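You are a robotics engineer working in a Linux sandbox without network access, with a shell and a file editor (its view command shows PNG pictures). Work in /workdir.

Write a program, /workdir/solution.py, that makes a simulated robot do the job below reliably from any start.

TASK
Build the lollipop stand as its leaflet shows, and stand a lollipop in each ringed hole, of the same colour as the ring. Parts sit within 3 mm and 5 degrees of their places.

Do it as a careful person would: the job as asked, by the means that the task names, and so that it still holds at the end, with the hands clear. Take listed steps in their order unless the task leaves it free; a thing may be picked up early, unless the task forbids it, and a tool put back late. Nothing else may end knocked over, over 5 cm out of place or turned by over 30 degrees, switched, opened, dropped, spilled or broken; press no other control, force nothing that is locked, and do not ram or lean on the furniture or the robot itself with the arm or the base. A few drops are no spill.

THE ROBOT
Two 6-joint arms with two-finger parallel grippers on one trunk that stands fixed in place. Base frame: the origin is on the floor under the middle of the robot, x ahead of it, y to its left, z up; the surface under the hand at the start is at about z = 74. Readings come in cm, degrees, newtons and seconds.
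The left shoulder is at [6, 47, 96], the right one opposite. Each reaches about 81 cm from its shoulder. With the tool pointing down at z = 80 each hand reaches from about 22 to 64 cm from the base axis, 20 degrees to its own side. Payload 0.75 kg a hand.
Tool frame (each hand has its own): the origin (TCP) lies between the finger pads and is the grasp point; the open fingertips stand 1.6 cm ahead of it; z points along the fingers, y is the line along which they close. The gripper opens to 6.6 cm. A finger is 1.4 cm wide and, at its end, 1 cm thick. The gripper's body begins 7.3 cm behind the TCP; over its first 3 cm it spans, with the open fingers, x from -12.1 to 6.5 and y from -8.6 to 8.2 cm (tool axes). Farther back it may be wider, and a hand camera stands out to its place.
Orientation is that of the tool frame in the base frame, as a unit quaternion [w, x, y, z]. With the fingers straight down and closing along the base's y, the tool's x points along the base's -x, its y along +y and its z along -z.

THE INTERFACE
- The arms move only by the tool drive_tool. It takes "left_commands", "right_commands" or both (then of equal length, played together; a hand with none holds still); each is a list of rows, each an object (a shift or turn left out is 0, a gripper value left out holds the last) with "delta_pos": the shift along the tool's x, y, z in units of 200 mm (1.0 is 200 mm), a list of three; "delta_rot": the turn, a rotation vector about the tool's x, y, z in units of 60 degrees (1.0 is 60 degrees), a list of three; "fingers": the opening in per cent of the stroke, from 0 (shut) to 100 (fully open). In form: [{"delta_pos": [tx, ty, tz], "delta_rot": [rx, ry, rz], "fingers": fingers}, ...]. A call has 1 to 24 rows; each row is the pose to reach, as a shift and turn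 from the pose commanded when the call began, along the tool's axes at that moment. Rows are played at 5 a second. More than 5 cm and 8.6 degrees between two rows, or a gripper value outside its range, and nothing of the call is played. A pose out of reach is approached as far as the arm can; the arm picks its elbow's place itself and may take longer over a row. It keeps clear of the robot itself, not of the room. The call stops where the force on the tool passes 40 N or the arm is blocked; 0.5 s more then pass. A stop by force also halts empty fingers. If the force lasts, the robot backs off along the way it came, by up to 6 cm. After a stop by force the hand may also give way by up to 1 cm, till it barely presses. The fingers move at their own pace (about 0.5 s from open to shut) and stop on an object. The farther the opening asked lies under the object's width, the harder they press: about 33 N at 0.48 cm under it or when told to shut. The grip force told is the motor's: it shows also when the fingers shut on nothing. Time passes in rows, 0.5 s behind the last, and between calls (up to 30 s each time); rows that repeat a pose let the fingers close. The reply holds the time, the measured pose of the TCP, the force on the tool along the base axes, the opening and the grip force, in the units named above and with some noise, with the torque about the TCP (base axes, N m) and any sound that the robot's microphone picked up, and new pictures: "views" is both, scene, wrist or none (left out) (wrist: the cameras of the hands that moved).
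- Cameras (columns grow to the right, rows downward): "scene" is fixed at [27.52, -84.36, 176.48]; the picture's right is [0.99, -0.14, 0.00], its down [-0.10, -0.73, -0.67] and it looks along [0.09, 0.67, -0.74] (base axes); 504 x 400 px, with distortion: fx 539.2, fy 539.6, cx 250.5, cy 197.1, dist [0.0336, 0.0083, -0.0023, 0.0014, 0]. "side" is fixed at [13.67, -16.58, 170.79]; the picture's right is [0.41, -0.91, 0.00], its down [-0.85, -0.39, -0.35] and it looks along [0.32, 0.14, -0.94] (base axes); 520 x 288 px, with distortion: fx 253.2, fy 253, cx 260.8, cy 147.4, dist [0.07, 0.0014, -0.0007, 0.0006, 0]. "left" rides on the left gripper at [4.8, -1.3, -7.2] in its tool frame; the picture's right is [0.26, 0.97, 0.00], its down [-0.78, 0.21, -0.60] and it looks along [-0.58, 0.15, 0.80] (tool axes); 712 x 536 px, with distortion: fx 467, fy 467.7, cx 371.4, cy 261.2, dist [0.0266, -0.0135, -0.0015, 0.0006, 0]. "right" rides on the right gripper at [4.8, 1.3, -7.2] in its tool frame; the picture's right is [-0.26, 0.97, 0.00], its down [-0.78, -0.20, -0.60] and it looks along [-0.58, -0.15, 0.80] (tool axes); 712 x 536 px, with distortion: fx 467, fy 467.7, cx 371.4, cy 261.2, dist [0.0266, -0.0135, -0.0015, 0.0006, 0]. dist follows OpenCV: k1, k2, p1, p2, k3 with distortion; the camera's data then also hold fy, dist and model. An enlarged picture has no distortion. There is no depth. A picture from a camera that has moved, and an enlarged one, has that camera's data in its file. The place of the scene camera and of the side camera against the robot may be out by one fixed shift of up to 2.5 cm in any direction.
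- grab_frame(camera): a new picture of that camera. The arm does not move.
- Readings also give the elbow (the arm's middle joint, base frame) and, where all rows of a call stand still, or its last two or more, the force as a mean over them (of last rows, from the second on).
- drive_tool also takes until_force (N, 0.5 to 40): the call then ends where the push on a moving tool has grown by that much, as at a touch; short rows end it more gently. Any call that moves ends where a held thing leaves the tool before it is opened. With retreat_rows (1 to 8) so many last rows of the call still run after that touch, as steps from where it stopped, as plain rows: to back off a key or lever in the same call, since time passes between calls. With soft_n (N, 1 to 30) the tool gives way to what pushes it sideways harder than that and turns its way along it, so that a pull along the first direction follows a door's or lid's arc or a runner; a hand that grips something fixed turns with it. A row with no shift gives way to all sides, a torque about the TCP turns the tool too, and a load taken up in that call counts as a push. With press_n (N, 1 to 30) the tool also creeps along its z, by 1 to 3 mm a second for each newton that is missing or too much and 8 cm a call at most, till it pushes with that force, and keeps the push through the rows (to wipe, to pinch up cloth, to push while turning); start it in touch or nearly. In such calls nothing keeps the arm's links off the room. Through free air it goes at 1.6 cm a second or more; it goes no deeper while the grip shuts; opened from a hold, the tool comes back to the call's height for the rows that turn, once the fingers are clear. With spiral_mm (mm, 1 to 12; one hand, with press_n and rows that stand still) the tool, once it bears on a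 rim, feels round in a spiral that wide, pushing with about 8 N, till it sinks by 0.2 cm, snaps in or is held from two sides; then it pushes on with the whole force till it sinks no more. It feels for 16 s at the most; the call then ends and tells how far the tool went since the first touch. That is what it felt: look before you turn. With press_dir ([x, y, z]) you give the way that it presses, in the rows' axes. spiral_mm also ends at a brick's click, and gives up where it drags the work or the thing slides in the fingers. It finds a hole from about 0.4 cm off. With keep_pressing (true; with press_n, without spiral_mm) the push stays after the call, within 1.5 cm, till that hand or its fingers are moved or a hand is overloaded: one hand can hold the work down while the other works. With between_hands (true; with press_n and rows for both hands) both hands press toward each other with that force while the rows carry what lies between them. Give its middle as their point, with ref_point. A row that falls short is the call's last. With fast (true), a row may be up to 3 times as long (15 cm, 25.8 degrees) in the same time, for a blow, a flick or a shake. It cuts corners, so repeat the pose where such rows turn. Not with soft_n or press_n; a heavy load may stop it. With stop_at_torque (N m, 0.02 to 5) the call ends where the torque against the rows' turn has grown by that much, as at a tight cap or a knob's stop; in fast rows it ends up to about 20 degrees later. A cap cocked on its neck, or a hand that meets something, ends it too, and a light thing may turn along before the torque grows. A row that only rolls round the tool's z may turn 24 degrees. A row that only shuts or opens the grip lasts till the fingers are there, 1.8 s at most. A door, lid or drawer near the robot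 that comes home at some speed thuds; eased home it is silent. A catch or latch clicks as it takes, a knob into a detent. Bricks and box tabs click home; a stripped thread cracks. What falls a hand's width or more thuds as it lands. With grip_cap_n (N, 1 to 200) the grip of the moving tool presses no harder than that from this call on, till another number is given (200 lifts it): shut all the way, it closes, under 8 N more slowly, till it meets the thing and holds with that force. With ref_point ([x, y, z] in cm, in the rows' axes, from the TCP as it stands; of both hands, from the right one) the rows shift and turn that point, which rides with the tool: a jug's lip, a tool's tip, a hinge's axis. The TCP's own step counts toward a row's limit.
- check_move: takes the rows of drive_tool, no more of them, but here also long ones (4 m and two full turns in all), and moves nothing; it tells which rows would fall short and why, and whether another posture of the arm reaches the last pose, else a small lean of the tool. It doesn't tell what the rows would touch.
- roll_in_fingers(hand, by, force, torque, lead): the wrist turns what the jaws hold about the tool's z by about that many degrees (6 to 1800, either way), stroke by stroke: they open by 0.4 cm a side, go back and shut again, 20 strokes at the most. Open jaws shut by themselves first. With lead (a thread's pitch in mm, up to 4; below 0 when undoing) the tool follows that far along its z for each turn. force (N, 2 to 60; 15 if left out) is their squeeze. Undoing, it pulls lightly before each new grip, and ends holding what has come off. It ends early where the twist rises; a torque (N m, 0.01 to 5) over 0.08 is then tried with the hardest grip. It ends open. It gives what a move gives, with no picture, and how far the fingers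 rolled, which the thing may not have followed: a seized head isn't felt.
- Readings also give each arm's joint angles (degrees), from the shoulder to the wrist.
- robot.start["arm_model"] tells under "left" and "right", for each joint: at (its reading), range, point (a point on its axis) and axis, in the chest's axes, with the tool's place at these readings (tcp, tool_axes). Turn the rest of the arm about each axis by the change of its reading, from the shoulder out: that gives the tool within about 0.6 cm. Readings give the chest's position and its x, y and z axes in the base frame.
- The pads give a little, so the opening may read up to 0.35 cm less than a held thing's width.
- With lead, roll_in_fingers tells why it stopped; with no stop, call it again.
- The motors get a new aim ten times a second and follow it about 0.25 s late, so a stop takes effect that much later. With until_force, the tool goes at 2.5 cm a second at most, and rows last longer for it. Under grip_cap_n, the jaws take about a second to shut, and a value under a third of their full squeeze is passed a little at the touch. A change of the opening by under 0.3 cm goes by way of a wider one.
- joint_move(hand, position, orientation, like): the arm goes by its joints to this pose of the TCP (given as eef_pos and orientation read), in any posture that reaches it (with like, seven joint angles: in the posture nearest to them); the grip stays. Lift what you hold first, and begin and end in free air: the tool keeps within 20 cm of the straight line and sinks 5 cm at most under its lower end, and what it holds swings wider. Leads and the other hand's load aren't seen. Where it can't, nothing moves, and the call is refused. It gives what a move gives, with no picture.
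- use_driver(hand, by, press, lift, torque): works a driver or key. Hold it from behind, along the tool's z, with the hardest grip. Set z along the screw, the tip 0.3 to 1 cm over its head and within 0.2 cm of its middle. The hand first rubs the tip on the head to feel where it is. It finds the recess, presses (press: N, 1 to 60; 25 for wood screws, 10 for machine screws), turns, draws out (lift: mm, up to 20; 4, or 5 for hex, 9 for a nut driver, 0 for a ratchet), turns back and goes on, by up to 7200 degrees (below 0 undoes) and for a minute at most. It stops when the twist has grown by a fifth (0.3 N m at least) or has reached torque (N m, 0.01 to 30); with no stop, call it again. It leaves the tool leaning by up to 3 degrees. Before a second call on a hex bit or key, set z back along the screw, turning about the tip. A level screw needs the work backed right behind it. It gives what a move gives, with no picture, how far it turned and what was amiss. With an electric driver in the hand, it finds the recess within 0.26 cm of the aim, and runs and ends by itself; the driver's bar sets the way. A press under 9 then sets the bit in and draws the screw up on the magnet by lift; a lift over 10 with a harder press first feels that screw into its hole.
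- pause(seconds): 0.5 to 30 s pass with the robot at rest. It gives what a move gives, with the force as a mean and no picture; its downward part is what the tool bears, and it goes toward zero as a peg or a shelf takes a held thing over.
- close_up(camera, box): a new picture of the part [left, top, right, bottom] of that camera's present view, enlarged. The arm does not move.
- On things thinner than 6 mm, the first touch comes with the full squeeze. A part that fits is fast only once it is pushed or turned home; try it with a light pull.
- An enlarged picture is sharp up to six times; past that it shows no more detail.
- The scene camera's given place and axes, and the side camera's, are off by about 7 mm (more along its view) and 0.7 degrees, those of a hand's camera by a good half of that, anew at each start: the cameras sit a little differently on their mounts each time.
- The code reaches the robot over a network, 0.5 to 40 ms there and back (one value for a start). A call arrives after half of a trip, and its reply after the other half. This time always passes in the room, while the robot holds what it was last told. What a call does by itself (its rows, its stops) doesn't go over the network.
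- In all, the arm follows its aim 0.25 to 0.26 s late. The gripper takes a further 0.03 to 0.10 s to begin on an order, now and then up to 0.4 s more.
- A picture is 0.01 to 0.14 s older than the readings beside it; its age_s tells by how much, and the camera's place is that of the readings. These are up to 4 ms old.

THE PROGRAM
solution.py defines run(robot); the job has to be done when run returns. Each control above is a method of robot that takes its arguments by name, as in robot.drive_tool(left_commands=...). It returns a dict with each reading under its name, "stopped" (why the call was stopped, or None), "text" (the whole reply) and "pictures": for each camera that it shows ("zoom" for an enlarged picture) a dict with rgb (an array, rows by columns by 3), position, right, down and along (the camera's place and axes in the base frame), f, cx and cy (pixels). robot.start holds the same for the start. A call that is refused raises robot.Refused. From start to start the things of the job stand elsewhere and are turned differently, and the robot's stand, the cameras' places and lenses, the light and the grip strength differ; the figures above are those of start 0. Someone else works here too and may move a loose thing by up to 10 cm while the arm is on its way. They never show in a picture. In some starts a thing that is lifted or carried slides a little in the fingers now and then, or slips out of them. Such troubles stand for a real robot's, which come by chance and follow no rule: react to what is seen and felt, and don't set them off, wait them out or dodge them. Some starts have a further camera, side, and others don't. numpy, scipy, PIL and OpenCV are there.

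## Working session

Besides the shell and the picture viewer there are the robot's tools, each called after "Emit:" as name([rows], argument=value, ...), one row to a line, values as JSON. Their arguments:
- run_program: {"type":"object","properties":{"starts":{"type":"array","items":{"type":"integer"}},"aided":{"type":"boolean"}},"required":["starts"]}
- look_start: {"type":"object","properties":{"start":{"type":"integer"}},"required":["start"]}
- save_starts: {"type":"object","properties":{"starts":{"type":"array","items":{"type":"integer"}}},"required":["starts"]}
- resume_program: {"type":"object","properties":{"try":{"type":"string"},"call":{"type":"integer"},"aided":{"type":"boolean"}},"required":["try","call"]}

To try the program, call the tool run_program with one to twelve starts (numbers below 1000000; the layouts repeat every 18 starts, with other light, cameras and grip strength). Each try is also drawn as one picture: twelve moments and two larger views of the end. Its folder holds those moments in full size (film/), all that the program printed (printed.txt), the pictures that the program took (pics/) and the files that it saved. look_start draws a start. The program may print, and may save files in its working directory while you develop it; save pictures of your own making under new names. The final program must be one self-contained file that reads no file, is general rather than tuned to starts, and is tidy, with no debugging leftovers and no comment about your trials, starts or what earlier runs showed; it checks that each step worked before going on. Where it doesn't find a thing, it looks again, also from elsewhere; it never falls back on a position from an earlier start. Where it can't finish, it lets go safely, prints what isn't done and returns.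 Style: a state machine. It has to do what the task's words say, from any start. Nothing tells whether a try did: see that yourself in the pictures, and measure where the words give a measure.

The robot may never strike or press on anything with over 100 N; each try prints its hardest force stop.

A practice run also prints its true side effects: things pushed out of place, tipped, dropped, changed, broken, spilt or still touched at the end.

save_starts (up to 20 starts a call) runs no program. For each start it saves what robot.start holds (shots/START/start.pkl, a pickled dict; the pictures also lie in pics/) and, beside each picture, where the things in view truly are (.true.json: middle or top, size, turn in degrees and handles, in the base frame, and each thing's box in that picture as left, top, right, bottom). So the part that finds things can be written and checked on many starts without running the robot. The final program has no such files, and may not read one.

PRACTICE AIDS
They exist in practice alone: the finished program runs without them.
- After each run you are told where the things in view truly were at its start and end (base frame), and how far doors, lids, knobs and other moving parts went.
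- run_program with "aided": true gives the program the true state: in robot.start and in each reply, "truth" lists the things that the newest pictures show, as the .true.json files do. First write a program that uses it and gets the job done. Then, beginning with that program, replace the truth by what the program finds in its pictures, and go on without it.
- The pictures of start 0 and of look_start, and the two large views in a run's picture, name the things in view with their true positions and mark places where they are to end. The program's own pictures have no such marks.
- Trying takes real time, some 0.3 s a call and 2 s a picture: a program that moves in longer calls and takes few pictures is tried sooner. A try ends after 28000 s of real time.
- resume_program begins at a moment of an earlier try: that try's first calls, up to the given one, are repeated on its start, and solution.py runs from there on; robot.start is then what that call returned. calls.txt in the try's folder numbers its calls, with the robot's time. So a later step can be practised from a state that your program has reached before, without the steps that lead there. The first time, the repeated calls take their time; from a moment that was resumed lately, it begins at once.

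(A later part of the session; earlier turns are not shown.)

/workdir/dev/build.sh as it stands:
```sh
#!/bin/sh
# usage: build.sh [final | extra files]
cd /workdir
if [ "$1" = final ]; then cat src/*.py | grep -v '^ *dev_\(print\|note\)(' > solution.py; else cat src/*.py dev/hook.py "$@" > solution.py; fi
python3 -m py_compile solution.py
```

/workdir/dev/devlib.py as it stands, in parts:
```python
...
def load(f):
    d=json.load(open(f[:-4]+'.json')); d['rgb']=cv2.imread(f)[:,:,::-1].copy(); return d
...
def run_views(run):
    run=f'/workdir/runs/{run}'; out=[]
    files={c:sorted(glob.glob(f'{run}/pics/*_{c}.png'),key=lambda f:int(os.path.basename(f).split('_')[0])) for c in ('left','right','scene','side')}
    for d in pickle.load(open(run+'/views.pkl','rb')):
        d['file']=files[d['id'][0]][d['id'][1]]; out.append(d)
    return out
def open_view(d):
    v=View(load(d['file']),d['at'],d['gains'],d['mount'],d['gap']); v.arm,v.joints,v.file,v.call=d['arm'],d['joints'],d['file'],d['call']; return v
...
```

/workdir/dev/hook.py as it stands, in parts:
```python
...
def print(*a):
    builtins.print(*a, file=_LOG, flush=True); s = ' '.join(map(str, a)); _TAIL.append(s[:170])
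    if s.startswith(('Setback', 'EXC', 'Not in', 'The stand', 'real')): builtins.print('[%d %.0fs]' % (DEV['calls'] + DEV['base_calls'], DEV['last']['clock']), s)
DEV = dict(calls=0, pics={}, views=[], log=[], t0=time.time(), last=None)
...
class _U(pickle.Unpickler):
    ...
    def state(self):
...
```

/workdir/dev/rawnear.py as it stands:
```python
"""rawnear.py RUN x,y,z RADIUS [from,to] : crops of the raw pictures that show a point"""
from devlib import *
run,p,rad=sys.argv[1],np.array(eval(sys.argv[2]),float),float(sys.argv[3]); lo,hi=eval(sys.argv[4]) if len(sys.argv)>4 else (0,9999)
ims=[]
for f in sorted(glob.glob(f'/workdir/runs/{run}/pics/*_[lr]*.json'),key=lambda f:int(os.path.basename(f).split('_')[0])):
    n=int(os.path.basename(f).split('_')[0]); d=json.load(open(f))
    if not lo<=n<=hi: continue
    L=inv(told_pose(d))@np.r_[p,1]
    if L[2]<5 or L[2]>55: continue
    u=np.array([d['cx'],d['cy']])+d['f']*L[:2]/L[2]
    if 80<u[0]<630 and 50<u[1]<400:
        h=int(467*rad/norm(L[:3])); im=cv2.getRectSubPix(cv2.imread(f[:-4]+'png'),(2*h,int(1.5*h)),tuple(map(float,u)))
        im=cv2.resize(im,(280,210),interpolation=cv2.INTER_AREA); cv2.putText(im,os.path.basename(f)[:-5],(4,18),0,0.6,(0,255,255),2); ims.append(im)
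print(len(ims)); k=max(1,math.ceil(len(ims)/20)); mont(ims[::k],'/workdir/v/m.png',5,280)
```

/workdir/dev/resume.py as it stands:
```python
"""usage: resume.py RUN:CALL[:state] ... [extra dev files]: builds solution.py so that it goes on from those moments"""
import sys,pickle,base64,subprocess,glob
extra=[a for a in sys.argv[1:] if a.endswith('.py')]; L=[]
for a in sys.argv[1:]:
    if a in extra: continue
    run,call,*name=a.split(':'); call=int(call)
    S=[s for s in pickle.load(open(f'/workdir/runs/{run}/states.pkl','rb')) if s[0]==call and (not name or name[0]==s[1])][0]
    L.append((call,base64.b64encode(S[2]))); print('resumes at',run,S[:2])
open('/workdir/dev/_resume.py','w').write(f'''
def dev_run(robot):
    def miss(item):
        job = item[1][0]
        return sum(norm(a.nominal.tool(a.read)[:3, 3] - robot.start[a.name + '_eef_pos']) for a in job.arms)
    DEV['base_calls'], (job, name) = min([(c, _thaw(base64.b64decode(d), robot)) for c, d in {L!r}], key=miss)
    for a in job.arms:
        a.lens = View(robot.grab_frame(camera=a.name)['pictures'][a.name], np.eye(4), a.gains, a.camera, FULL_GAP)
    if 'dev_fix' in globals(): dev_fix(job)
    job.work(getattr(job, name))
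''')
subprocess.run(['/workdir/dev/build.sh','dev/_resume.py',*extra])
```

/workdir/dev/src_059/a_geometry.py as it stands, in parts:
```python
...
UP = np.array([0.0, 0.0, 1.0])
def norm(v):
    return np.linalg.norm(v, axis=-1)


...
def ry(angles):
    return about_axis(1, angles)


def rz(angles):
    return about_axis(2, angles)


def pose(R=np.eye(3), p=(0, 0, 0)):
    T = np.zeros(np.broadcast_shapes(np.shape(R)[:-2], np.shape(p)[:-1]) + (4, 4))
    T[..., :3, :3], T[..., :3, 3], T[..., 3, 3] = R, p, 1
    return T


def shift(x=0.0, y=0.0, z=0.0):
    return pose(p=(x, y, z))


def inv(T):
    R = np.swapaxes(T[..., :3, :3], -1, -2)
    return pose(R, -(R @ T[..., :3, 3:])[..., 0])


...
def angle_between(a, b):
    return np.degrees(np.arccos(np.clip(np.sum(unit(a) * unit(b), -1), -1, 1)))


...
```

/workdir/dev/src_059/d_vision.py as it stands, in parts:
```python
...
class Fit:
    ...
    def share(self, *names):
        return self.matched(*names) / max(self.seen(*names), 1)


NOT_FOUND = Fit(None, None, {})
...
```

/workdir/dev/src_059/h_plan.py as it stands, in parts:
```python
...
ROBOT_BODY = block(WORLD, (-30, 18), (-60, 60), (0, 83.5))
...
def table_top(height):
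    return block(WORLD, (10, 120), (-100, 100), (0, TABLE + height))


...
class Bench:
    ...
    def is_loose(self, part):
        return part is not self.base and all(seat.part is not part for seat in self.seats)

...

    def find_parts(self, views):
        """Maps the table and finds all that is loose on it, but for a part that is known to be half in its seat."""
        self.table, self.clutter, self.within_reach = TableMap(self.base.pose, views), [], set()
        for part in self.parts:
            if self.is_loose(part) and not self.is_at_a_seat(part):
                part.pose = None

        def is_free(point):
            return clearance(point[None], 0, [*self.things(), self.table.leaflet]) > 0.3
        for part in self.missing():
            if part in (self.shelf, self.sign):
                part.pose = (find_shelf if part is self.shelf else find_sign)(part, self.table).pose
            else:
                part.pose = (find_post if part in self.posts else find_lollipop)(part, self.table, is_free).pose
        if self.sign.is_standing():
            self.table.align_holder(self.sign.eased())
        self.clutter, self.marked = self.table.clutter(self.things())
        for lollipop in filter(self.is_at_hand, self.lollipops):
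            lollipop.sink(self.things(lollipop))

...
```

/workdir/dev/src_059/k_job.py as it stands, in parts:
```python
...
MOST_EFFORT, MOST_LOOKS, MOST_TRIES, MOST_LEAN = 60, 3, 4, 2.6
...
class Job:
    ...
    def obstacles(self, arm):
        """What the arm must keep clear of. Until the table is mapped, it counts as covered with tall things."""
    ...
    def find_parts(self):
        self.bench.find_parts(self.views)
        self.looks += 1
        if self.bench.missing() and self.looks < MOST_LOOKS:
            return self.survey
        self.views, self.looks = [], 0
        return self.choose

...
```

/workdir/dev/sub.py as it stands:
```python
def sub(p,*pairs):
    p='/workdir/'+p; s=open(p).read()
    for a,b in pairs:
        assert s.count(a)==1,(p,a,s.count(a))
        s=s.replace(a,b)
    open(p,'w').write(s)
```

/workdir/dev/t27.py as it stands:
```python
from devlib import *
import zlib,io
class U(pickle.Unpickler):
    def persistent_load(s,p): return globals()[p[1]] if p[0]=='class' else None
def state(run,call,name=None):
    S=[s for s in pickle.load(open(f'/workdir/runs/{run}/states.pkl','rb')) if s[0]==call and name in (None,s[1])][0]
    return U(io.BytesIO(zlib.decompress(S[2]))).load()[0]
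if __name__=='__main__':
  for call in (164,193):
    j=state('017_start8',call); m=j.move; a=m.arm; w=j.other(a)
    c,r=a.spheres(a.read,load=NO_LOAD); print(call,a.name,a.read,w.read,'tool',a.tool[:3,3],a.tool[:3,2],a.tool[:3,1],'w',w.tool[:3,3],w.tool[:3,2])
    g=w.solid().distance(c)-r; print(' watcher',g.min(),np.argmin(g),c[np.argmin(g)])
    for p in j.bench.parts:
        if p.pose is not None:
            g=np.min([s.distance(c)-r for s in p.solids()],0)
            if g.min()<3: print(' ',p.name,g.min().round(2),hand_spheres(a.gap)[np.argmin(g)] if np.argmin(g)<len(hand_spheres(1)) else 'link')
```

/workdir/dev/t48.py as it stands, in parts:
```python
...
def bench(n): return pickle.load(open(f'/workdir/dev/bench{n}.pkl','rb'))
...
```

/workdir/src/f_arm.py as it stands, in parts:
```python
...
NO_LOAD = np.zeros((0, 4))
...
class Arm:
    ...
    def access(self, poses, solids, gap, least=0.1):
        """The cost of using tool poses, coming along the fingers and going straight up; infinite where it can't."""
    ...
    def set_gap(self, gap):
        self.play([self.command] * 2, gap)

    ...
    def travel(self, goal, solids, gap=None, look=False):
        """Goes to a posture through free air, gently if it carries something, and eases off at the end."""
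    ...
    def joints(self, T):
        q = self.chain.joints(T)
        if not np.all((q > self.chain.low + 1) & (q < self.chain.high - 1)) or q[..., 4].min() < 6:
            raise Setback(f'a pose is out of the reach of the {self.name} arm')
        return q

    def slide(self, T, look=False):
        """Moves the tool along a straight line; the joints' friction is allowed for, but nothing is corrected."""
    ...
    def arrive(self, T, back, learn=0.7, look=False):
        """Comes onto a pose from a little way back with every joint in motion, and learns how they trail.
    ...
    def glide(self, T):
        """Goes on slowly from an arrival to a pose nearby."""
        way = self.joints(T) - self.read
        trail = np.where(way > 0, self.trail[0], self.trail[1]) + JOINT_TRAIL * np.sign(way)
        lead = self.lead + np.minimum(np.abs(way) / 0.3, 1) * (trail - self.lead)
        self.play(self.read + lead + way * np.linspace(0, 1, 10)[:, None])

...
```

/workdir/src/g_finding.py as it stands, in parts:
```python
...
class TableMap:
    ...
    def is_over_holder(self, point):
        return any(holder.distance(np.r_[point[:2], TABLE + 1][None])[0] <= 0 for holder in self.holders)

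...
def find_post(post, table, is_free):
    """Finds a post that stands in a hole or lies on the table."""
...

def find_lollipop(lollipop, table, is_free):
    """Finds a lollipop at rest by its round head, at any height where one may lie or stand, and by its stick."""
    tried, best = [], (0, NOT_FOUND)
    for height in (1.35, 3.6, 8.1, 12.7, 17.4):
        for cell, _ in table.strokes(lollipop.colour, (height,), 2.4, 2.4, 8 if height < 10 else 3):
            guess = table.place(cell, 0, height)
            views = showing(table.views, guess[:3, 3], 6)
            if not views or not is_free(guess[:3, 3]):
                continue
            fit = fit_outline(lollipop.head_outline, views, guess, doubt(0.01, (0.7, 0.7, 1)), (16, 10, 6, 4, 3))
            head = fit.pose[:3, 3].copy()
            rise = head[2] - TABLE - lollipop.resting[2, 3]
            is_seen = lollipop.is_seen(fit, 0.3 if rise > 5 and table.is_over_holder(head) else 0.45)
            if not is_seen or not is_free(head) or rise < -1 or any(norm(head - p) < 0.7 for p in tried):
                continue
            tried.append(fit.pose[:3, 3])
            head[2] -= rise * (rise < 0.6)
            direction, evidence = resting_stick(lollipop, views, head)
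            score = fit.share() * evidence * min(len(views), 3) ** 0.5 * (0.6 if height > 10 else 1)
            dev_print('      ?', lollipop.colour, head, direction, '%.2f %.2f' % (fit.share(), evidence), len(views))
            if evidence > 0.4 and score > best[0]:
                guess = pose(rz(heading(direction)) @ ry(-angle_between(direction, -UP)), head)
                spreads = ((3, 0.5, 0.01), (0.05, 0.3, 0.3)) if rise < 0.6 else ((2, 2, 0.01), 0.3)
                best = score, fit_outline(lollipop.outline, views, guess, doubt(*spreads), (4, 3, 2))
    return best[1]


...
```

View /workdir/v/m.png

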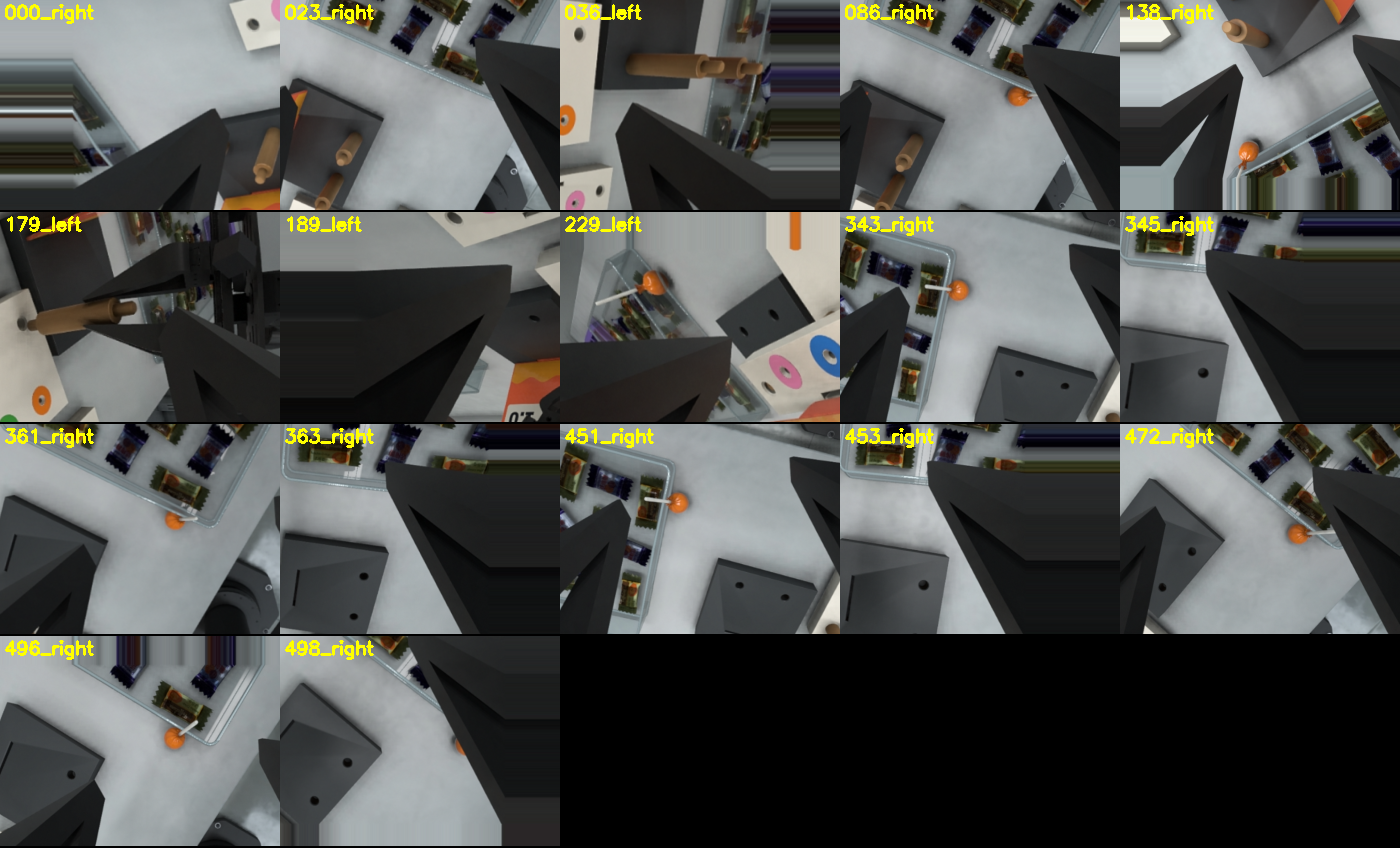

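Emit:
resume_program(try="059_start209", call=72)

```text
start 209: the program ran to its end; ended at 482 s after 108 calls; force stops 0; side effects: none; picture: runs/063_start209/film.png
truly, at the start (base frame, cm): stand post middle [47.8, -25.3, 79.5], turned -92.0 degrees; stand post middle [47.6, -32.3, 79.5], turned -92.0 degrees; stand shelf middle [35.4, -14.2, 74.9], turned -92.0 degrees; lollipop sign middle [57.0, -29.0, 80.7], turned -92.0 degrees; purple lollipop middle [45.2, 28.1, 74.9], turned -78.0 degrees; blue lollipop middle [68.9, 21.0, 74.9], turned 73.0 degrees; pink lollipop middle [33.2, 9.0, 74.9], turned -178.0 degrees; red lollipop middle [58.2, -12.2, 74.9], turned -47.0 degrees; yellow lollipop middle [36.5, 21.3, 74.9], turned 72.0 degrees; green lollipop middle [31.7, 23.5, 74.9], turned -110.0 degrees; orange lollipop middle [58.0, -5.2, 74.9], turned 103.0 degrees; brown lollipop middle [43.4, 9.7, 78.8], turned -129.0 degrees; lollipop holder middle [46.8, 13.0, 75.0], turned -90.0 degrees; stand base middle [46.8, -8.5, 75.3], turned -90.0 degrees; parts holder middle [52.2, -28.9, 75.0], turned -92.0 degrees; folded orange t-shirt middle [47.0, 39.5, 77.1], turned -89.0 degrees
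truly, at the end (base frame, cm): stand post middle [47.6, -25.4, 79.5], turned -92.0 degrees; stand post middle [50.3, 0.1, 80.1], turned 15.0 degrees; stand shelf middle [35.4, -14.2, 74.9], turned -92.0 degrees; lollipop sign middle [56.9, -29.2, 80.7], turned -92.0 degrees; purple lollipop middle [45.2, 28.1, 74.9], turned -78.0 degrees; blue lollipop middle [30.4, 0.5, 74.9], turned -8.0 degrees; pink lollipop middle [32.6, 8.9, 74.9], turned -176.0 degrees; red lollipop middle [70.0, -38.7, 74.9], turned -57.0 degrees; yellow lollipop middle [57.0, 26.8, 74.9], turned -51.0 degrees; green lollipop middle [31.7, 23.7, 74.9], turned -111.0 degrees; orange lollipop middle [35.8, -32.9, 74.9], turned 167.0 degrees; stand base middle [46.8, -8.5, 75.3], turned -90.0 degrees; brown lollipop middle [43.4, 9.7, 78.8], turned -129.0 degrees; lollipop holder middle [46.8, 13.0, 75.0], turned -90.0 degrees; lollipop leaflet middle [73.2, -8.5, 87.3], turned -90.0 degrees; parts holder middle [52.0, -29.0, 75.0], turned -92.0 degrees
filled 1
[108 482s] real 210 s, cpu 35 s
```

```bash
cd /workdir && sed -n 1,22p runs/063_start209/log.txt | cut -c1-330; ls runs | tail -5
```

```text
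[2 189s] find_base 
[2 189s] calibrate_arms 
right [0.57 0.66 0.31 0.29 0.26 0.3  0.42 0.35] [-0.   -0.37 -0.46  0.88  2.24  0.38  0.1   0.33  0.    0.    0.   -0.18 -0.38  0.09  0.01  0.15  0.04  0.38] [46.16 -8.22 76.7 ] 0.12178592106922952
left [0.58 0.66 0.31 0.28 0.26 0.3  0.42 0.35 0.39 0.52 0.28 0.69 0.57 0.48 0.55 0.14] [-0.32 -0.2   0.15  0.12  0.13 -3.    0.08 -0.13 -0.   -0.01  0.07  0.02 -0.03 -0.1  -0.05 -0.28 -0.16 -0.08] [46.49 -8.63 76.7 ] -0.3499880375165765
[38 284s] find_parts 
    shelf [ 35.  -14.2  75.9]; sign [ 56.6 -29.7  76.3]; post [ 47.4 -25.4  79.6]; post [ 47.2 -32.4  79.7]; pink [32.9 12.  75.4]; blue [29.7 -2.5 75.3]; purple [47.9 27.3 75.3]; orange [ 49.1 -38.8  75.3]; green [28.9 24.5 75.3]; yellow [39.1 20.3 75.4]; red [ 55.7 -14.5  75.4]; brown [43.   9.6 82. ]
[38 284s] choose 
[38 284s] approach ('orange lollipop', 'right', 9.4, array([ 34.36, -30.05]), 'h1')
     fit0 orange lollipop turn [0.7 0.  0. ] move [ 0.05 -0.02  0.14] head 35/41 stick 40/40 tip 6/6
     fit1 orange lollipop turn [ 0. -0.  0.] move [-0.05 -0.08  0.12] head 36/41 stick 18/18
[42 308s] grasp 
     miss [-0.04 -0.06  0.12] F [-2.6, 0.5, 1.5]
     gap 2.65
[46 315s] carry 
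[48 324s] lay_down 
[49 326s] release 
[52 331s] choose 
[52 331s] approach ('yellow lollipop', 'left', 10.5, array([54.7 , 24.82]), 'h3')
     fit2 yellow lollipop turn [-0.1  0.  -0. ] move [ 0.03 -0.01 -0.03] head 26/41 stick 39/40 tip 2/6
     fit3 yellow lollipop turn [-0.1  0.1 -0. ] move [-0.04  0.02 -0.09] head 16/21 stick 32/32
[55 342s] grasp 
     miss [-0.11  0.14  0.04] F [0.5, 1.1, 2.4]
059_start208
059_start209
060_start209
062_start209
063_start209
```

```bash
cd /workdir/dev && cat > prop.py <<'E'

def dev_fix(job):
    m = job.move; a = m.arm
    head, az, el = PROP
    goals = pose(rz(az) @ ry(-90 - el), head) @ pose(rz(np.arange(0, 360, 5)))
    tools = goals @ inv(m.held)
    solids = [ROBOT_BODY, table_top(-0.4)] + [s for p in job.bench.parts if p.pose is not None for s in p.solids()]
    c = a.access(tools, solids, m.hold.release) + 3 * np.abs(tools[:, 2, 1]) + 3 * tools[:, 2, 2]
    T = tools[np.argmin(c)]; print('prop', c.min(), T[:3, 2], -goals[0, :3, 2])
    a.travel(a.joints(shift(z=7) @ T), job.obstacles(a)); a.slide(shift(z=1.5) @ T); a.arrive(T, 1.5 * UP)
    a.load = NO_LOAD; a.set_gap(m.hold.release); a.glide(a.tool @ shift(z=-2)); a.slide(a.tool @ shift(z=-4))
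    job.move, job.views = None, []
    job.carry = job.survey
def _stop(job, name):
    DEV['rec'] = DEV.get('rec', 0) + (name == 'recover')
    return DEV['rec'] >= 4 or name == 'choose' and job.move is not None and 'orange' in job.move.part.name and job.move.action == 'grasp'
DEV['stop'] = _stop
E
echo "PROP = (38.5, -43.3, 75.5), -90, 62" > prop1.py; cd ..; python3 dev/resume.py 063_start209:46:carry dev/prop.py dev/prop1.py; tail -3 runs/063_start209/calls.txt; sed -n 72,76p runs/063_start209/calls.txt;  sed -n 116,120p runs/063_start209/calls.txt
```

```text
resumes at 063_start209 (46, 'carry')
178 480.5 s drive_tool
179 482.0 s drive_tool
180 482.1 s grab_frame
72 189.1 s drive_tool
73 189.1 s grab_frame
74 189.2 s grab_frame
75 192.1 s drive_tool
76 192.8 s joint_move
116 312.2 s drive_tool
117 313.4 s drive_tool
118 314.9 s drive_tool
119 320.3 s drive_tool
120 323.7 s drive_tool
```

Emit:
resume_program(try="063_start209", call=118)

```text
start 209: the program ran to its end; ended at 677 s after 126 calls; force stops 0; side effects: none; picture: runs/064_start209/film.png
truly, at the start (base frame, cm): stand post middle [47.8, -25.3, 79.5], turned -92.0 degrees; stand post middle [47.6, -32.3, 79.5], turned -92.0 degrees; stand shelf middle [35.4, -14.2, 74.9], turned -92.0 degrees; lollipop sign middle [57.0, -29.0, 80.7], turned -92.0 degrees; purple lollipop middle [45.2, 28.1, 74.9], turned -78.0 degrees; blue lollipop middle [68.9, 21.0, 74.9], turned 73.0 degrees; pink lollipop middle [33.2, 9.0, 74.9], turned -178.0 degrees; red lollipop middle [58.2, -12.2, 74.9], turned -47.0 degrees; yellow lollipop middle [36.5, 21.3, 74.9], turned 72.0 degrees; green lollipop middle [31.7, 23.5, 74.9], turned -110.0 degrees; orange lollipop middle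 [58.0, -5.2, 74.9], turned 103.0 degrees; brown lollipop middle [43.4, 9.7, 78.8], turned -129.0 degrees; lollipop holder middle [46.8, 13.0, 75.0], turned -90.0 degrees; stand base middle [46.8, -8.5, 75.3], turned -90.0 degrees; parts holder middle [52.2, -28.9, 75.0], turned -92.0 degrees; folded orange t-shirt middle [47.0, 39.5, 77.1], turned -89.0 degrees
truly, at the end (base frame, cm): stand post middle [47.8, -25.3, 79.5], turned -92.0 degrees; stand post middle [47.6, -32.3, 79.5], turned -92.0 degrees; stand shelf middle [35.4, -14.2, 74.9], turned -92.0 degrees; lollipop sign middle [57.0, -29.0, 80.7], turned -92.0 degrees; purple lollipop middle [45.2, 28.1, 74.9], turned -78.0 degrees; blue lollipop middle [30.4, 0.4, 74.9], turned -8.0 degrees; pink lollipop middle [28.9, 8.0, 74.9], turned 149.0 degrees; red lollipop middle [58.2, -12.2, 74.9], turned -47.0 degrees; yellow lollipop middle [36.5, 21.3, 74.9], turned 72.0 degrees; green lollipop middle [31.7, 23.5, 74.9], turned -110.0 degrees; orange lollipop middle [31.6, -36.1, 74.9], turned -164.0 degrees; brown lollipop middle [43.4, 9.7, 78.8], turned -129.0 degrees; lollipop holder middle [46.8, 13.0, 75.0], turned -90.0 degrees; purple toffee middle [36.8, -53.2, 75.2], turned 172.0 degrees; green toffee middle [38.3, -47.7, 75.2], turned -89.0 degrees; green toffee middle [37.0, -58.3, 75.2], turned 78.0 degrees
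filled 0
[172 677s] real 338 s, cpu 58 s
```

```bash
cd /workdir && grep -v "home?" runs/064_start209/log.txt | cut -c1-300 | head -70; cd dev; rm -f ../v/m.png; python3 rawnear.py 064_start209 38,-43,75 12 0,400
```

```text
prop inf [ 0.18 -0.88 -0.44] [ 0.   -0.47  0.88]
[56 336s] survey 
[72 373s] find_parts 
    shelf [ 35.  -14.3  75.9]; sign [ 56.4 -29.2  76.4]; post [ 47.4 -25.4  79.6]; post [ 47.2 -32.4  79.6]; pink [32.9 12.  75.4]; blue [29.7 -2.5 75.3]; purple [48.  27.4 75.4]; orange [ 38.1 -43.4  75.5]; green [28.9 24.5 75.3]; yellow [39.2 20.3 75.4]; red [ 55.7 -14.4  75.4]; brown [43.1  9.6 8
[72 373s] choose 
[72 373s] approach ('pink lollipop', 'right', 11.9, array([ 39.34, -35.08]), 'h3')
     fit0 pink lollipop turn [0.1 0.  0.1] move [ 0.01 -0.09  0.1 ] head 31/38 stick 38/40 tip 0/6
     fit1 pink lollipop turn [0.6 0.2 0. ] move [ 0.02  0.08 -0.04] stick 35/37 tip 1/1
[75 393s] grasp 
     miss [0.14 0.01 0.37] F [0.5, 2.4, 0.1]
     gap 0.29
[80 401s] survey 
[97 448s] find_parts 
    shelf [ 35.  -14.3  75.9]; sign [ 56.4 -29.2  76.4]; post [ 47.5 -25.4  79.6]; post [ 47.2 -32.4  79.7]; pink [33.1  9.5 75.4]; blue [29.7 -2.5 75.3]; purple [48.  27.3 75.4]; orange [ 38.1 -43.4  75.5]; green [29.  24.5 75.3]; yellow [39.2 20.3 75.4]; red [ 55.7 -14.4  75.4]; brown [43.1  9.5 8
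[97 448s] choose 
[97 448s] approach ('pink lollipop', 'right', 9.7, array([ 39.36, -30.13]), 'h3')
     fit2 pink lollipop turn [ 0.6  0.  -0. ] move [ 0.01 -0.01  0.1 ] head 37/43 stick 40/40 tip 3/6
     fit3 pink lollipop turn [-0.  -0.1 -0. ] move [-0.01  0.13 -0.07] head 7/10 stick 40/40 tip 6/6
[101 472s] grasp 
     miss [ 0.09 -0.03 -0.1 ] F [-1.7, -5.4, 5.0]
     gap 0.27
[104 477s] survey 
[122 526s] find_parts 
    shelf [ 35.  -14.2  75.9]; sign [ 56.4 -29.2  76.4]; post [ 47.2 -32.4  79.6]; post [ 47.5 -25.4  79.6]; pink [27.4 -0.8 75.4]; blue [29.7 -2.5 75.4]; purple [47.9 27.4 75.4]; orange [ 38.1 -43.4  75.4]; green [29.  24.5 75.3]; yellow [39.1 20.3 75.4]; red [ 55.8 -14.4  75.4]; brown [43.   9.6 8
[122 526s] choose 
[122 526s] approach ('pink lollipop', 'right', 9.2, array([ 36.89, -30.08]), 'h3')
     fit4 pink lollipop turn [-0.1  0.   0.1] move [ 0.   -0.13  0.09] head 28/48 stick 38/38 tip 0/6
     fit5 pink lollipop turn [-0.   1.2 -0. ] move [ 0.03  0.14 -0.05] head 18/23 stick 33/33 tip 5/6
[126 550s] grasp 
     miss [ 0.03  0.08 -0.08] F [-1.7, -5.1, 0.6]
     gap 0.26
[129 555s] survey 
[147 604s] find_parts 
    shelf [ 35.1 -14.3  75.9]; sign [ 56.4 -29.2  76.4]; post [ 47.2 -32.3  79.6]; post [ 47.5 -25.4  79.6]; pink [28.3  5.1 75.4]; blue [29.7 -2.5 75.4]; purple [48.  27.3 75.4]; orange [ 38.1 -43.4  75.4]; green [29.  24.5 75.4]; yellow [39.1 20.3 75.4]; red [ 55.7 -14.4  75.4]; brown [43.   9.6 8
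[147 604s] choose 
[147 604s] approach ('orange lollipop', 'right', 8.6, array([ 39.36, -30.04]), 'h0')
     fit6 orange lollipop turn [-0.2  0.   1.5] move [0.04 0.01 0.02] head 42/48 stick 24/24 tip 6/6
     fit7 orange lollipop turn [ 0.2 -0.1 -0. ] move [-0.    0.01  0.03] head 42/48 stick 9/10
[150 622s] grasp 
     miss [ 0.14 -0.01 -0.11] F [0.7, -0.7, 0.5]
     gap 2.5
[154 629s] survey 
[172 677s] find_parts 
    shelf [ 35.  -14.3  75.9]; sign [ 56.4 -29.2  76.4]; post [ 47.4 -25.4  79.7]; post [ 47.2 -32.4  79.6]; pink [28.3  5.1 75.4]; blue [29.7 -2.5 75.4]; purple [48.  27.4 75.5]; orange [ 33.2 -38.4  75.3]; green [28.9 24.5 75.3]; yellow [39.1 20.3 75.4]; red [ 55.7 -14.4  75.4]; brown [43.1  9.6 8
[172 677s] choose 
[172 677s] finish 
real 338 s, cpu 58 s
14
```

View /workdir/v/m.png

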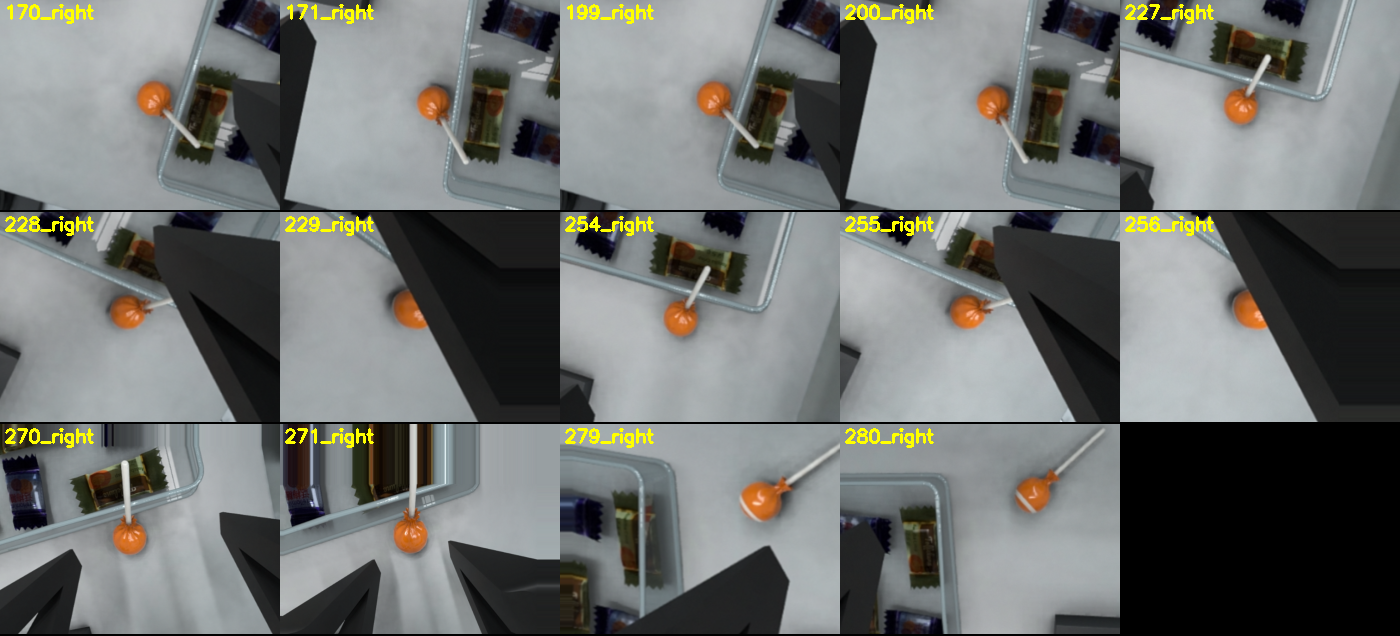

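```bash
cd /workdir/dev && cat > t81.py <<'E'
from t60 import *
for run in sys.argv[1:]:
    S=pickle.load(open(f'/workdir/runs/{run}/states.pkl','rb')); D=run_views(run); c0=0; out=[]
    for i,(c,name,_) in enumerate(S):
        if name=='recover' or name=='nudge' or name=='inspect': c0=c
        if name=='find_parts' and S[i+1][1]=='choose':
            j=state(run,c,'find_parts'); b=j.bench; V=[open_view(d) for d in D if c0<d['call']<=c]
            b.find_parts(V); old=state(run,c,'choose').bench
            for p,o in zip(b.lollipops,old.lollipops):
                if (p.pose is None)!=(o.pose is None): out.append((c,p.colour,None if p.pose is None else (p.pose[:3,3],-p.pose[:3,2]),None if o.pose is None else o.pose[:3,3]))
                elif p.pose is not None and (norm(p.pose[:3,3]-o.pose[:3,3])>0.3 or angle_between(p.pose[:3,2],o.pose[:3,2])>4): out.append((c,p.colour,p.pose[:3,3],-p.pose[:3,2],o.pose[:3,3],-o.pose[:3,2]))
    print(run,*out,sep='\n   ',flush=True)
E
cd ../runs; R=$(ls -d 058_* 053_* 054_* 060_*); cd ../dev; (echo $R | tr ' ' '\n' | awk 'NR%2' | xargs timeout 560 python3 t81.py > /tmp/a.txt 2>&1 &  echo $R | tr ' ' '\n' | awk 'NR%2==0' | xargs timeout 560 python3 t81.py > /tmp/b.txt 2>&1; wait); cat /tmp/a.txt /tmp/b.txt | cut -c1-220
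```

```text
053_start180
053_start182
053_start184
053_start186
053_start188
054_start136
054_start190
054_start192
054_start194
054_start196
058_start138
058_start140
058_start142
058_start144
058_start198
060_start209
053_start181
053_start183
053_start185
053_start187
053_start189
054_start137
054_start191
054_start193
054_start195
054_start197
058_start139
058_start141
058_start143
058_start146
058_start199
```

```bash
cd /workdir/dev && cat > t82.py <<'E'
from t60 import *
import t60, devlib
C=[]
def dp(*a):
    if a[0].strip()=='?': C.append((a[1],a[2].copy(),a[3],*map(float,a[4].split()),a[5]))
find_lollipop.__globals__['dev_print']=dp
res=[]
for run in sys.argv[2:]:
    S=pickle.load(open(f'/workdir/runs/{run}/states.pkl','rb')); D=run_views(run); c0=0
    for i,(c,name,_) in enumerate(S):
        if name=='recover' or name=='nudge' or name=='inspect': c0=c
        if name=='find_parts':
            j=state(run,c,'find_parts'); b=j.bench; V=[open_view(d) for d in D if c0<d['call']<=c]
            C.clear(); b.find_parts(V); res.append((run,c,j.looks,list(C),{p.colour:p.pose for p in b.lollipops if b.is_loose(p)}))
    pickle.dump(res,open(sys.argv[1],'wb'))
E
cd ../runs; R=$(ls -d 058_* 053_* 054_* 060_*); cd ../dev; (echo $R | tr ' ' '\n' | awk 'NR%2' | xargs timeout 560 python3 t82.py /tmp/a.pkl > /tmp/a.txt 2>&1 &  echo $R | tr ' ' '\n' | awk 'NR%2==0' | xargs timeout 560 python3 t82.py /tmp/b.pkl > /tmp/b.txt 2>&1; wait); tail -3 /tmp/a.txt /tmp/b.txt
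python3 - <<'E'
import pickle,numpy as np
np.set_printoptions(precision=1,suppress=True)
R=pickle.load(open('/tmp/a.pkl','rb'))+pickle.load(open('/tmp/b.pkl','rb')); W=[];L=[]
for run,c,looks,C,P in R:
    for col,p in P.items():
        K=sorted([(sh*ev*min(n,3)**.5*(0.6 if h[2]>84.5 else 1),h,sh,ev,n) for k,h,d,sh,ev,n in C if k==col and ev>0.4],key=lambda x:-x[0])
        if not K: print(run,c,looks,col,'none'); continue
        if col!='brown': W.append((K[0][0],run,c,looks,col,*K[0][1:])); L+=[(k[0],run,c,col,*k[1:]) for k in K[1:] if np.linalg.norm(k[1]-K[0][1])>2]
W.sort(key=lambda x:x[0]); L.sort(key=lambda x:-x[0]); print(len(W),np.percentile([w[0] for w in W],[5,10,25,50]))
for w in W[:32]: print('%.2f'%w[0],*w[1:])
print()
for w in L[:12]: print('%.2f'%w[0],*w[1:])
E
```

```text
060_start209 126 0 orange none
060_start209 138 1 orange none
060_start209 152 2 orange none
060_start209 397 0 orange none
060_start209 409 1 orange none
060_start209 420 2 orange none
060_start209 497 0 pink none
060_start209 497 0 orange none
060_start209 508 1 pink none
060_start209 508 1 orange none
060_start209 520 2 pink none
060_start209 520 2 orange none
372 [0.8 1.  1.1 1.3]
0.14 058_start143 259 0 orange [44.9 11.8 91.2] 0.42 0.54 1
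0.15 060_start209 373 0 orange [45.1 12.5 91.7] 0.3 0.57 2
0.24 060_start209 330 0 orange [60.6 46.4 82.7] 0.48 0.5 1
0.26 058_start143 377 0 orange [39.9 41.5 82.1] 0.52 0.5 1
0.35 060_start209 557 0 orange [57.2 45.8 82.9] 0.49 0.51 2
0.36 060_start209 580 0 orange [40.5 44.3 77.1] 0.49 0.43 3
0.37 060_start209 74 0 orange [39.9 42.5 78.2] 0.47 0.45 3
0.57 058_start144 36 0 blue [34.2 24.6 75.3] 0.68 0.48 6
0.60 058_start143 401 0 orange [58.1  8.7 75.3] 0.52 0.67 6
0.70 053_start184 34 0 yellow [32.2 20.9 81.8] 0.74 0.55 4
0.72 060_start209 397 0 green [29.6 25.9 75.3] 0.76 0.67 2
0.74 060_start209 373 0 green [29.5 25.9 75.3] 0.72 0.73 2
0.77 053_start183 36 0 red [37.7 21.3 81.9] 0.68 0.65 6
0.78 054_start197 35 0 orange [55.2 11.7 75.3] 0.67 0.67 6
0.80 053_start189 35 0 purple [56.3 20.1 75.3] 0.66 0.7 6
0.80 060_start209 126 0 green [29.6 25.9 75.3] 0.79 0.72 2
0.82 060_start209 34 0 orange [60.6 -4.7 75.3] 0.71 0.67 6
0.82 060_start209 138 1 green [29.6 25.9 75.3] 0.67 0.71 4
0.84 053_start187 38 0 green [57.5 -5.9 75.3] 0.64 0.76 6
0.85 053_start180 36 0 green [58.7 33.8 75.3] 0.69 0.71 6
0.86 058_start144 36 0 yellow [64.  22.5 75.3] 0.67 0.74 5
0.86 058_start143 34 0 orange [55.3 11.7 75.3] 0.73 0.68 6
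0.88 053_start187 38 0 orange [57.9 31.9 75.3] 0.62 0.82 6
0.90 053_start184 34 0 red [47.  28.1 75.3] 0.71 0.73 5
0.91 060_start209 74 0 green [28.9 24.5 75.3] 0.8 0.66 4
0.92 054_start136 36 0 red [51.1 31.9 75.3] 0.68 0.78 6
0.92 053_start185 96 0 purple [53.  15.4 75.3] 0.69 0.77 4
0.92 054_start191 34 0 orange [60.6 -4.6 75.3] 0.72 0.74 6
0.94 058_start143 34 0 purple [69.9 21.1 75.3] 0.57 0.95 5
0.94 054_start137 34 0 orange [60.5 -4.7 75.3] 0.69 0.79 6
0.95 058_start198 37 0 blue [34.2 24.6 75.3] 0.75 0.73 6
0.96 054_start197 35 0 yellow [31.4 25.7 75.3] 0.77 0.72 4

0.79 060_start209 34 green [29.8 25.  79.2] 0.61 0.92 2
0.73 053_start181 35 red [65.4 33.4 79.5] 0.51 1.01 2
0.53 054_start191 34 yellow [39.1 20.9 77.6] 0.47 0.65 4
0.53 058_start140 33 purple [49.2 21.5 77.3] 0.46 0.66 4
0.52 054_start191 34 purple [ 35.4 -53.8  82.2] 0.77 0.68 1
0.51 054_start193 35 orange [33.5 22.8 80.1] 0.47 0.76 2
0.50 058_start141 37 purple [ 43.9 -58.   82.6] 0.65 0.77 1
0.50 054_start136 36 orange [ 44.6 -42.5  75.3] 0.67 0.43 3
0.48 053_start189 35 orange [32.2 42.6 76.5] 0.46 0.6 3
0.46 053_start187 38 yellow [ 51.6 -48.8  75.3] 0.6 0.44 3
0.46 058_start138 37 orange [39.7 53.2 77.9] 0.53 0.61 2
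0.45 058_start143 401 orange [40.6 44.4 77.3] 0.52 0.5 3tail: option used in invalid context -- 3
```

```bash
cd /workdir/dev && python3 - <<'E'
import pickle,numpy as np
np.set_printoptions(precision=1,suppress=True)
R=pickle.load(open('/tmp/a.pkl','rb'))+pickle.load(open('/tmp/b.pkl','rb')); W=[];L=[]
for run,c,looks,C,P in R:
    for col,p in P.items():
        K=sorted([(sh*ev*min(n,3)**.5*(0.6 if h[2]>84.5 else 1),h,sh,ev,n) for k,h,d,sh,ev,n in C if k==col and ev>0.4],key=lambda x:-x[0])
        if col=='brown' and K: W.append((K[0][0],run,c,looks,col,*K[0][1:])); L+=[(k[0],run,c,col,*k[1:]) for k in K[1:] if np.linalg.norm(k[1]-K[0][1])>2]
W.sort(key=lambda x:x[0]); L.sort(key=lambda x:-x[0]); print(len(W),np.percentile([w[0] for w in W],[5,10,25,50]))
for w in W[:10]: print('%.2f'%w[0],*w[1:])
print()
for w in L[:6]: print('%.2f'%w[0],*w[1:])
E
grep -n "home? pink" ../runs/060_start209/log.txt
```

```text
65 [0.5 0.6 0.7 0.8]
0.39 058_start143 283 0 brown [37.7  8.7 81. ] 0.53 0.52 2
0.47 058_start142 34 0 brown [43.9 10.  81.9] 0.48 0.56 6
0.47 058_start142 213 0 brown [44.   9.9 81.8] 0.5 0.54 6
0.53 054_start191 300 0 brown [43.   9.8 81.9] 0.58 0.53 3
0.54 060_start209 520 2 brown [43.1  9.6 81.7] 0.53 0.59 6
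0.55 054_start196 154 0 brown [44.   9.8 82. ] 0.6 0.53 4
0.57 053_start181 35 0 brown [43.2 19.9 81.7] 0.63 0.52 6
0.58 053_start185 96 0 brown [43.7 19.8 81.8] 0.56 0.6 5
0.59 058_start143 401 0 brown [38.1  9.2 81.8] 0.53 0.64 4
0.63 054_start196 34 0 brown [44.  10.  81.8] 0.58 0.63 5

0.52 060_start209 557 brown [46.9 42.  75.3] 0.6 0.61 2
0.51 060_start209 557 brown [45.  38.4 77.8] 0.48 0.61 4
0.49 060_start209 330 brown [44.9 38.3 78.2] 0.65 0.76 1
0.45 053_start187 38 brown [ 58.2 -23.4  83.2] 0.52 0.5 3
0.44 060_start209 497 brown [45.  38.4 77.7] 0.5 0.51 3
0.44 053_start180 36 brown [ 54.2 -53.9  75.3] 0.57 0.54 2
240:     home? pink lollipop [0.04 0.01 0.15] 2.5145378942054246
278:     home? pink lollipop [0.   0.03 0.32] 1.9073746946975154
316:     home? pink lollipop [0.   0.05 0.18] 3.6925208965339893
330:     home? pink lollipop [0.03 0.02 0.14] 2.8557705403319567
428:     home? pink lollipop [-0.04  0.02  0.4 ] 1.2737180642406571
464:     home? pink lollipop [0.   0.02 0.12] 2.173579843601145
474:     home? pink lollipop [0.   0.05 0.14] 1.3815324640402056
491:     home? pink lollipop [-0.01  0.07  0.09] 1.7130466932794188
```

```bash
cd /workdir/dev && PYTHONPATH=. python3 - <<'E'
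import os; os.chdir('/workdir')
from sub import sub
sub('src/g_finding.py',
("def find_lollipop(lollipop, table, is_free):","def find_lollipop(lollipop, table, is_free, least_score):"),
("tried, best = [], (0, NOT_FOUND)","tried, best = [], (least_score, NOT_FOUND)"),
("""            is_seen = lollipop.is_seen(fit, 0.3 if rise > 5 and table.is_over_holder(head) else 0.45)
""","""            is_in_holder = rise > 5 and table.is_over_holder(head)
            is_seen = lollipop.is_seen(fit, 0.3 if is_in_holder else 0.45)
"""),
("""            score = fit.share() * evidence * min(len(views), 3) ** 0.5 * (0.6 if height > 10 else 1)
""","""            odds = 0.6 if height > 10 else 1.3 if is_in_holder else 1
            score = odds * fit.share() * evidence * min(len(views), 3) ** 0.5
"""))
sub('src/h_plan.py',
("""    def find_parts(self, views):
        \"\"\"Maps the table and finds all that is loose on it, but for a part that is known to be half in its seat.\"\"\"
""","""    def find_parts(self, views, least_score=0.5):
        \"\"\"Maps the table and finds all that is loose on it, but for a part that is known to be half in its seat.\"\"\"
"""),
("""            if part in (self.shelf, self.sign):
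                part.pose = (find_shelf if part is self.shelf else find_sign)(part, self.table).pose
            else:
                part.pose = (find_post if part in self.posts else find_lollipop)(part, self.table, is_free).pose
""","""            if part in self.lollipops:
                part.pose = find_lollipop(part, self.table, is_free, least_score).pose
            elif part in self.posts:
                part.pose = find_post(part, self.table, is_free).pose
            else:
                part.pose = (find_shelf if part is self.shelf else find_sign)(part, self.table).pose
"""))
sub('src/k_job.py',
("""        self.bench.find_parts(self.views)
        self.looks += 1
""","""        \"\"\"Looks again while a part is missing; a doubtful find only counts in the last round.\"\"\"
        self.looks += 1
        self.bench.find_parts(self.views, 0.5 if self.looks < MOST_LOOKS else 0.2)
"""))
E
cd ..; dev/build.sh dev/stop2.py; awk 'length>120' src/*.py
```

```text
            dev_print('     tip at', from_hole(arm.tool), 'beside', beside, 'pitch %.1f' % pitch(-move.held[:3, 2]), move.held[:3, 3])
```

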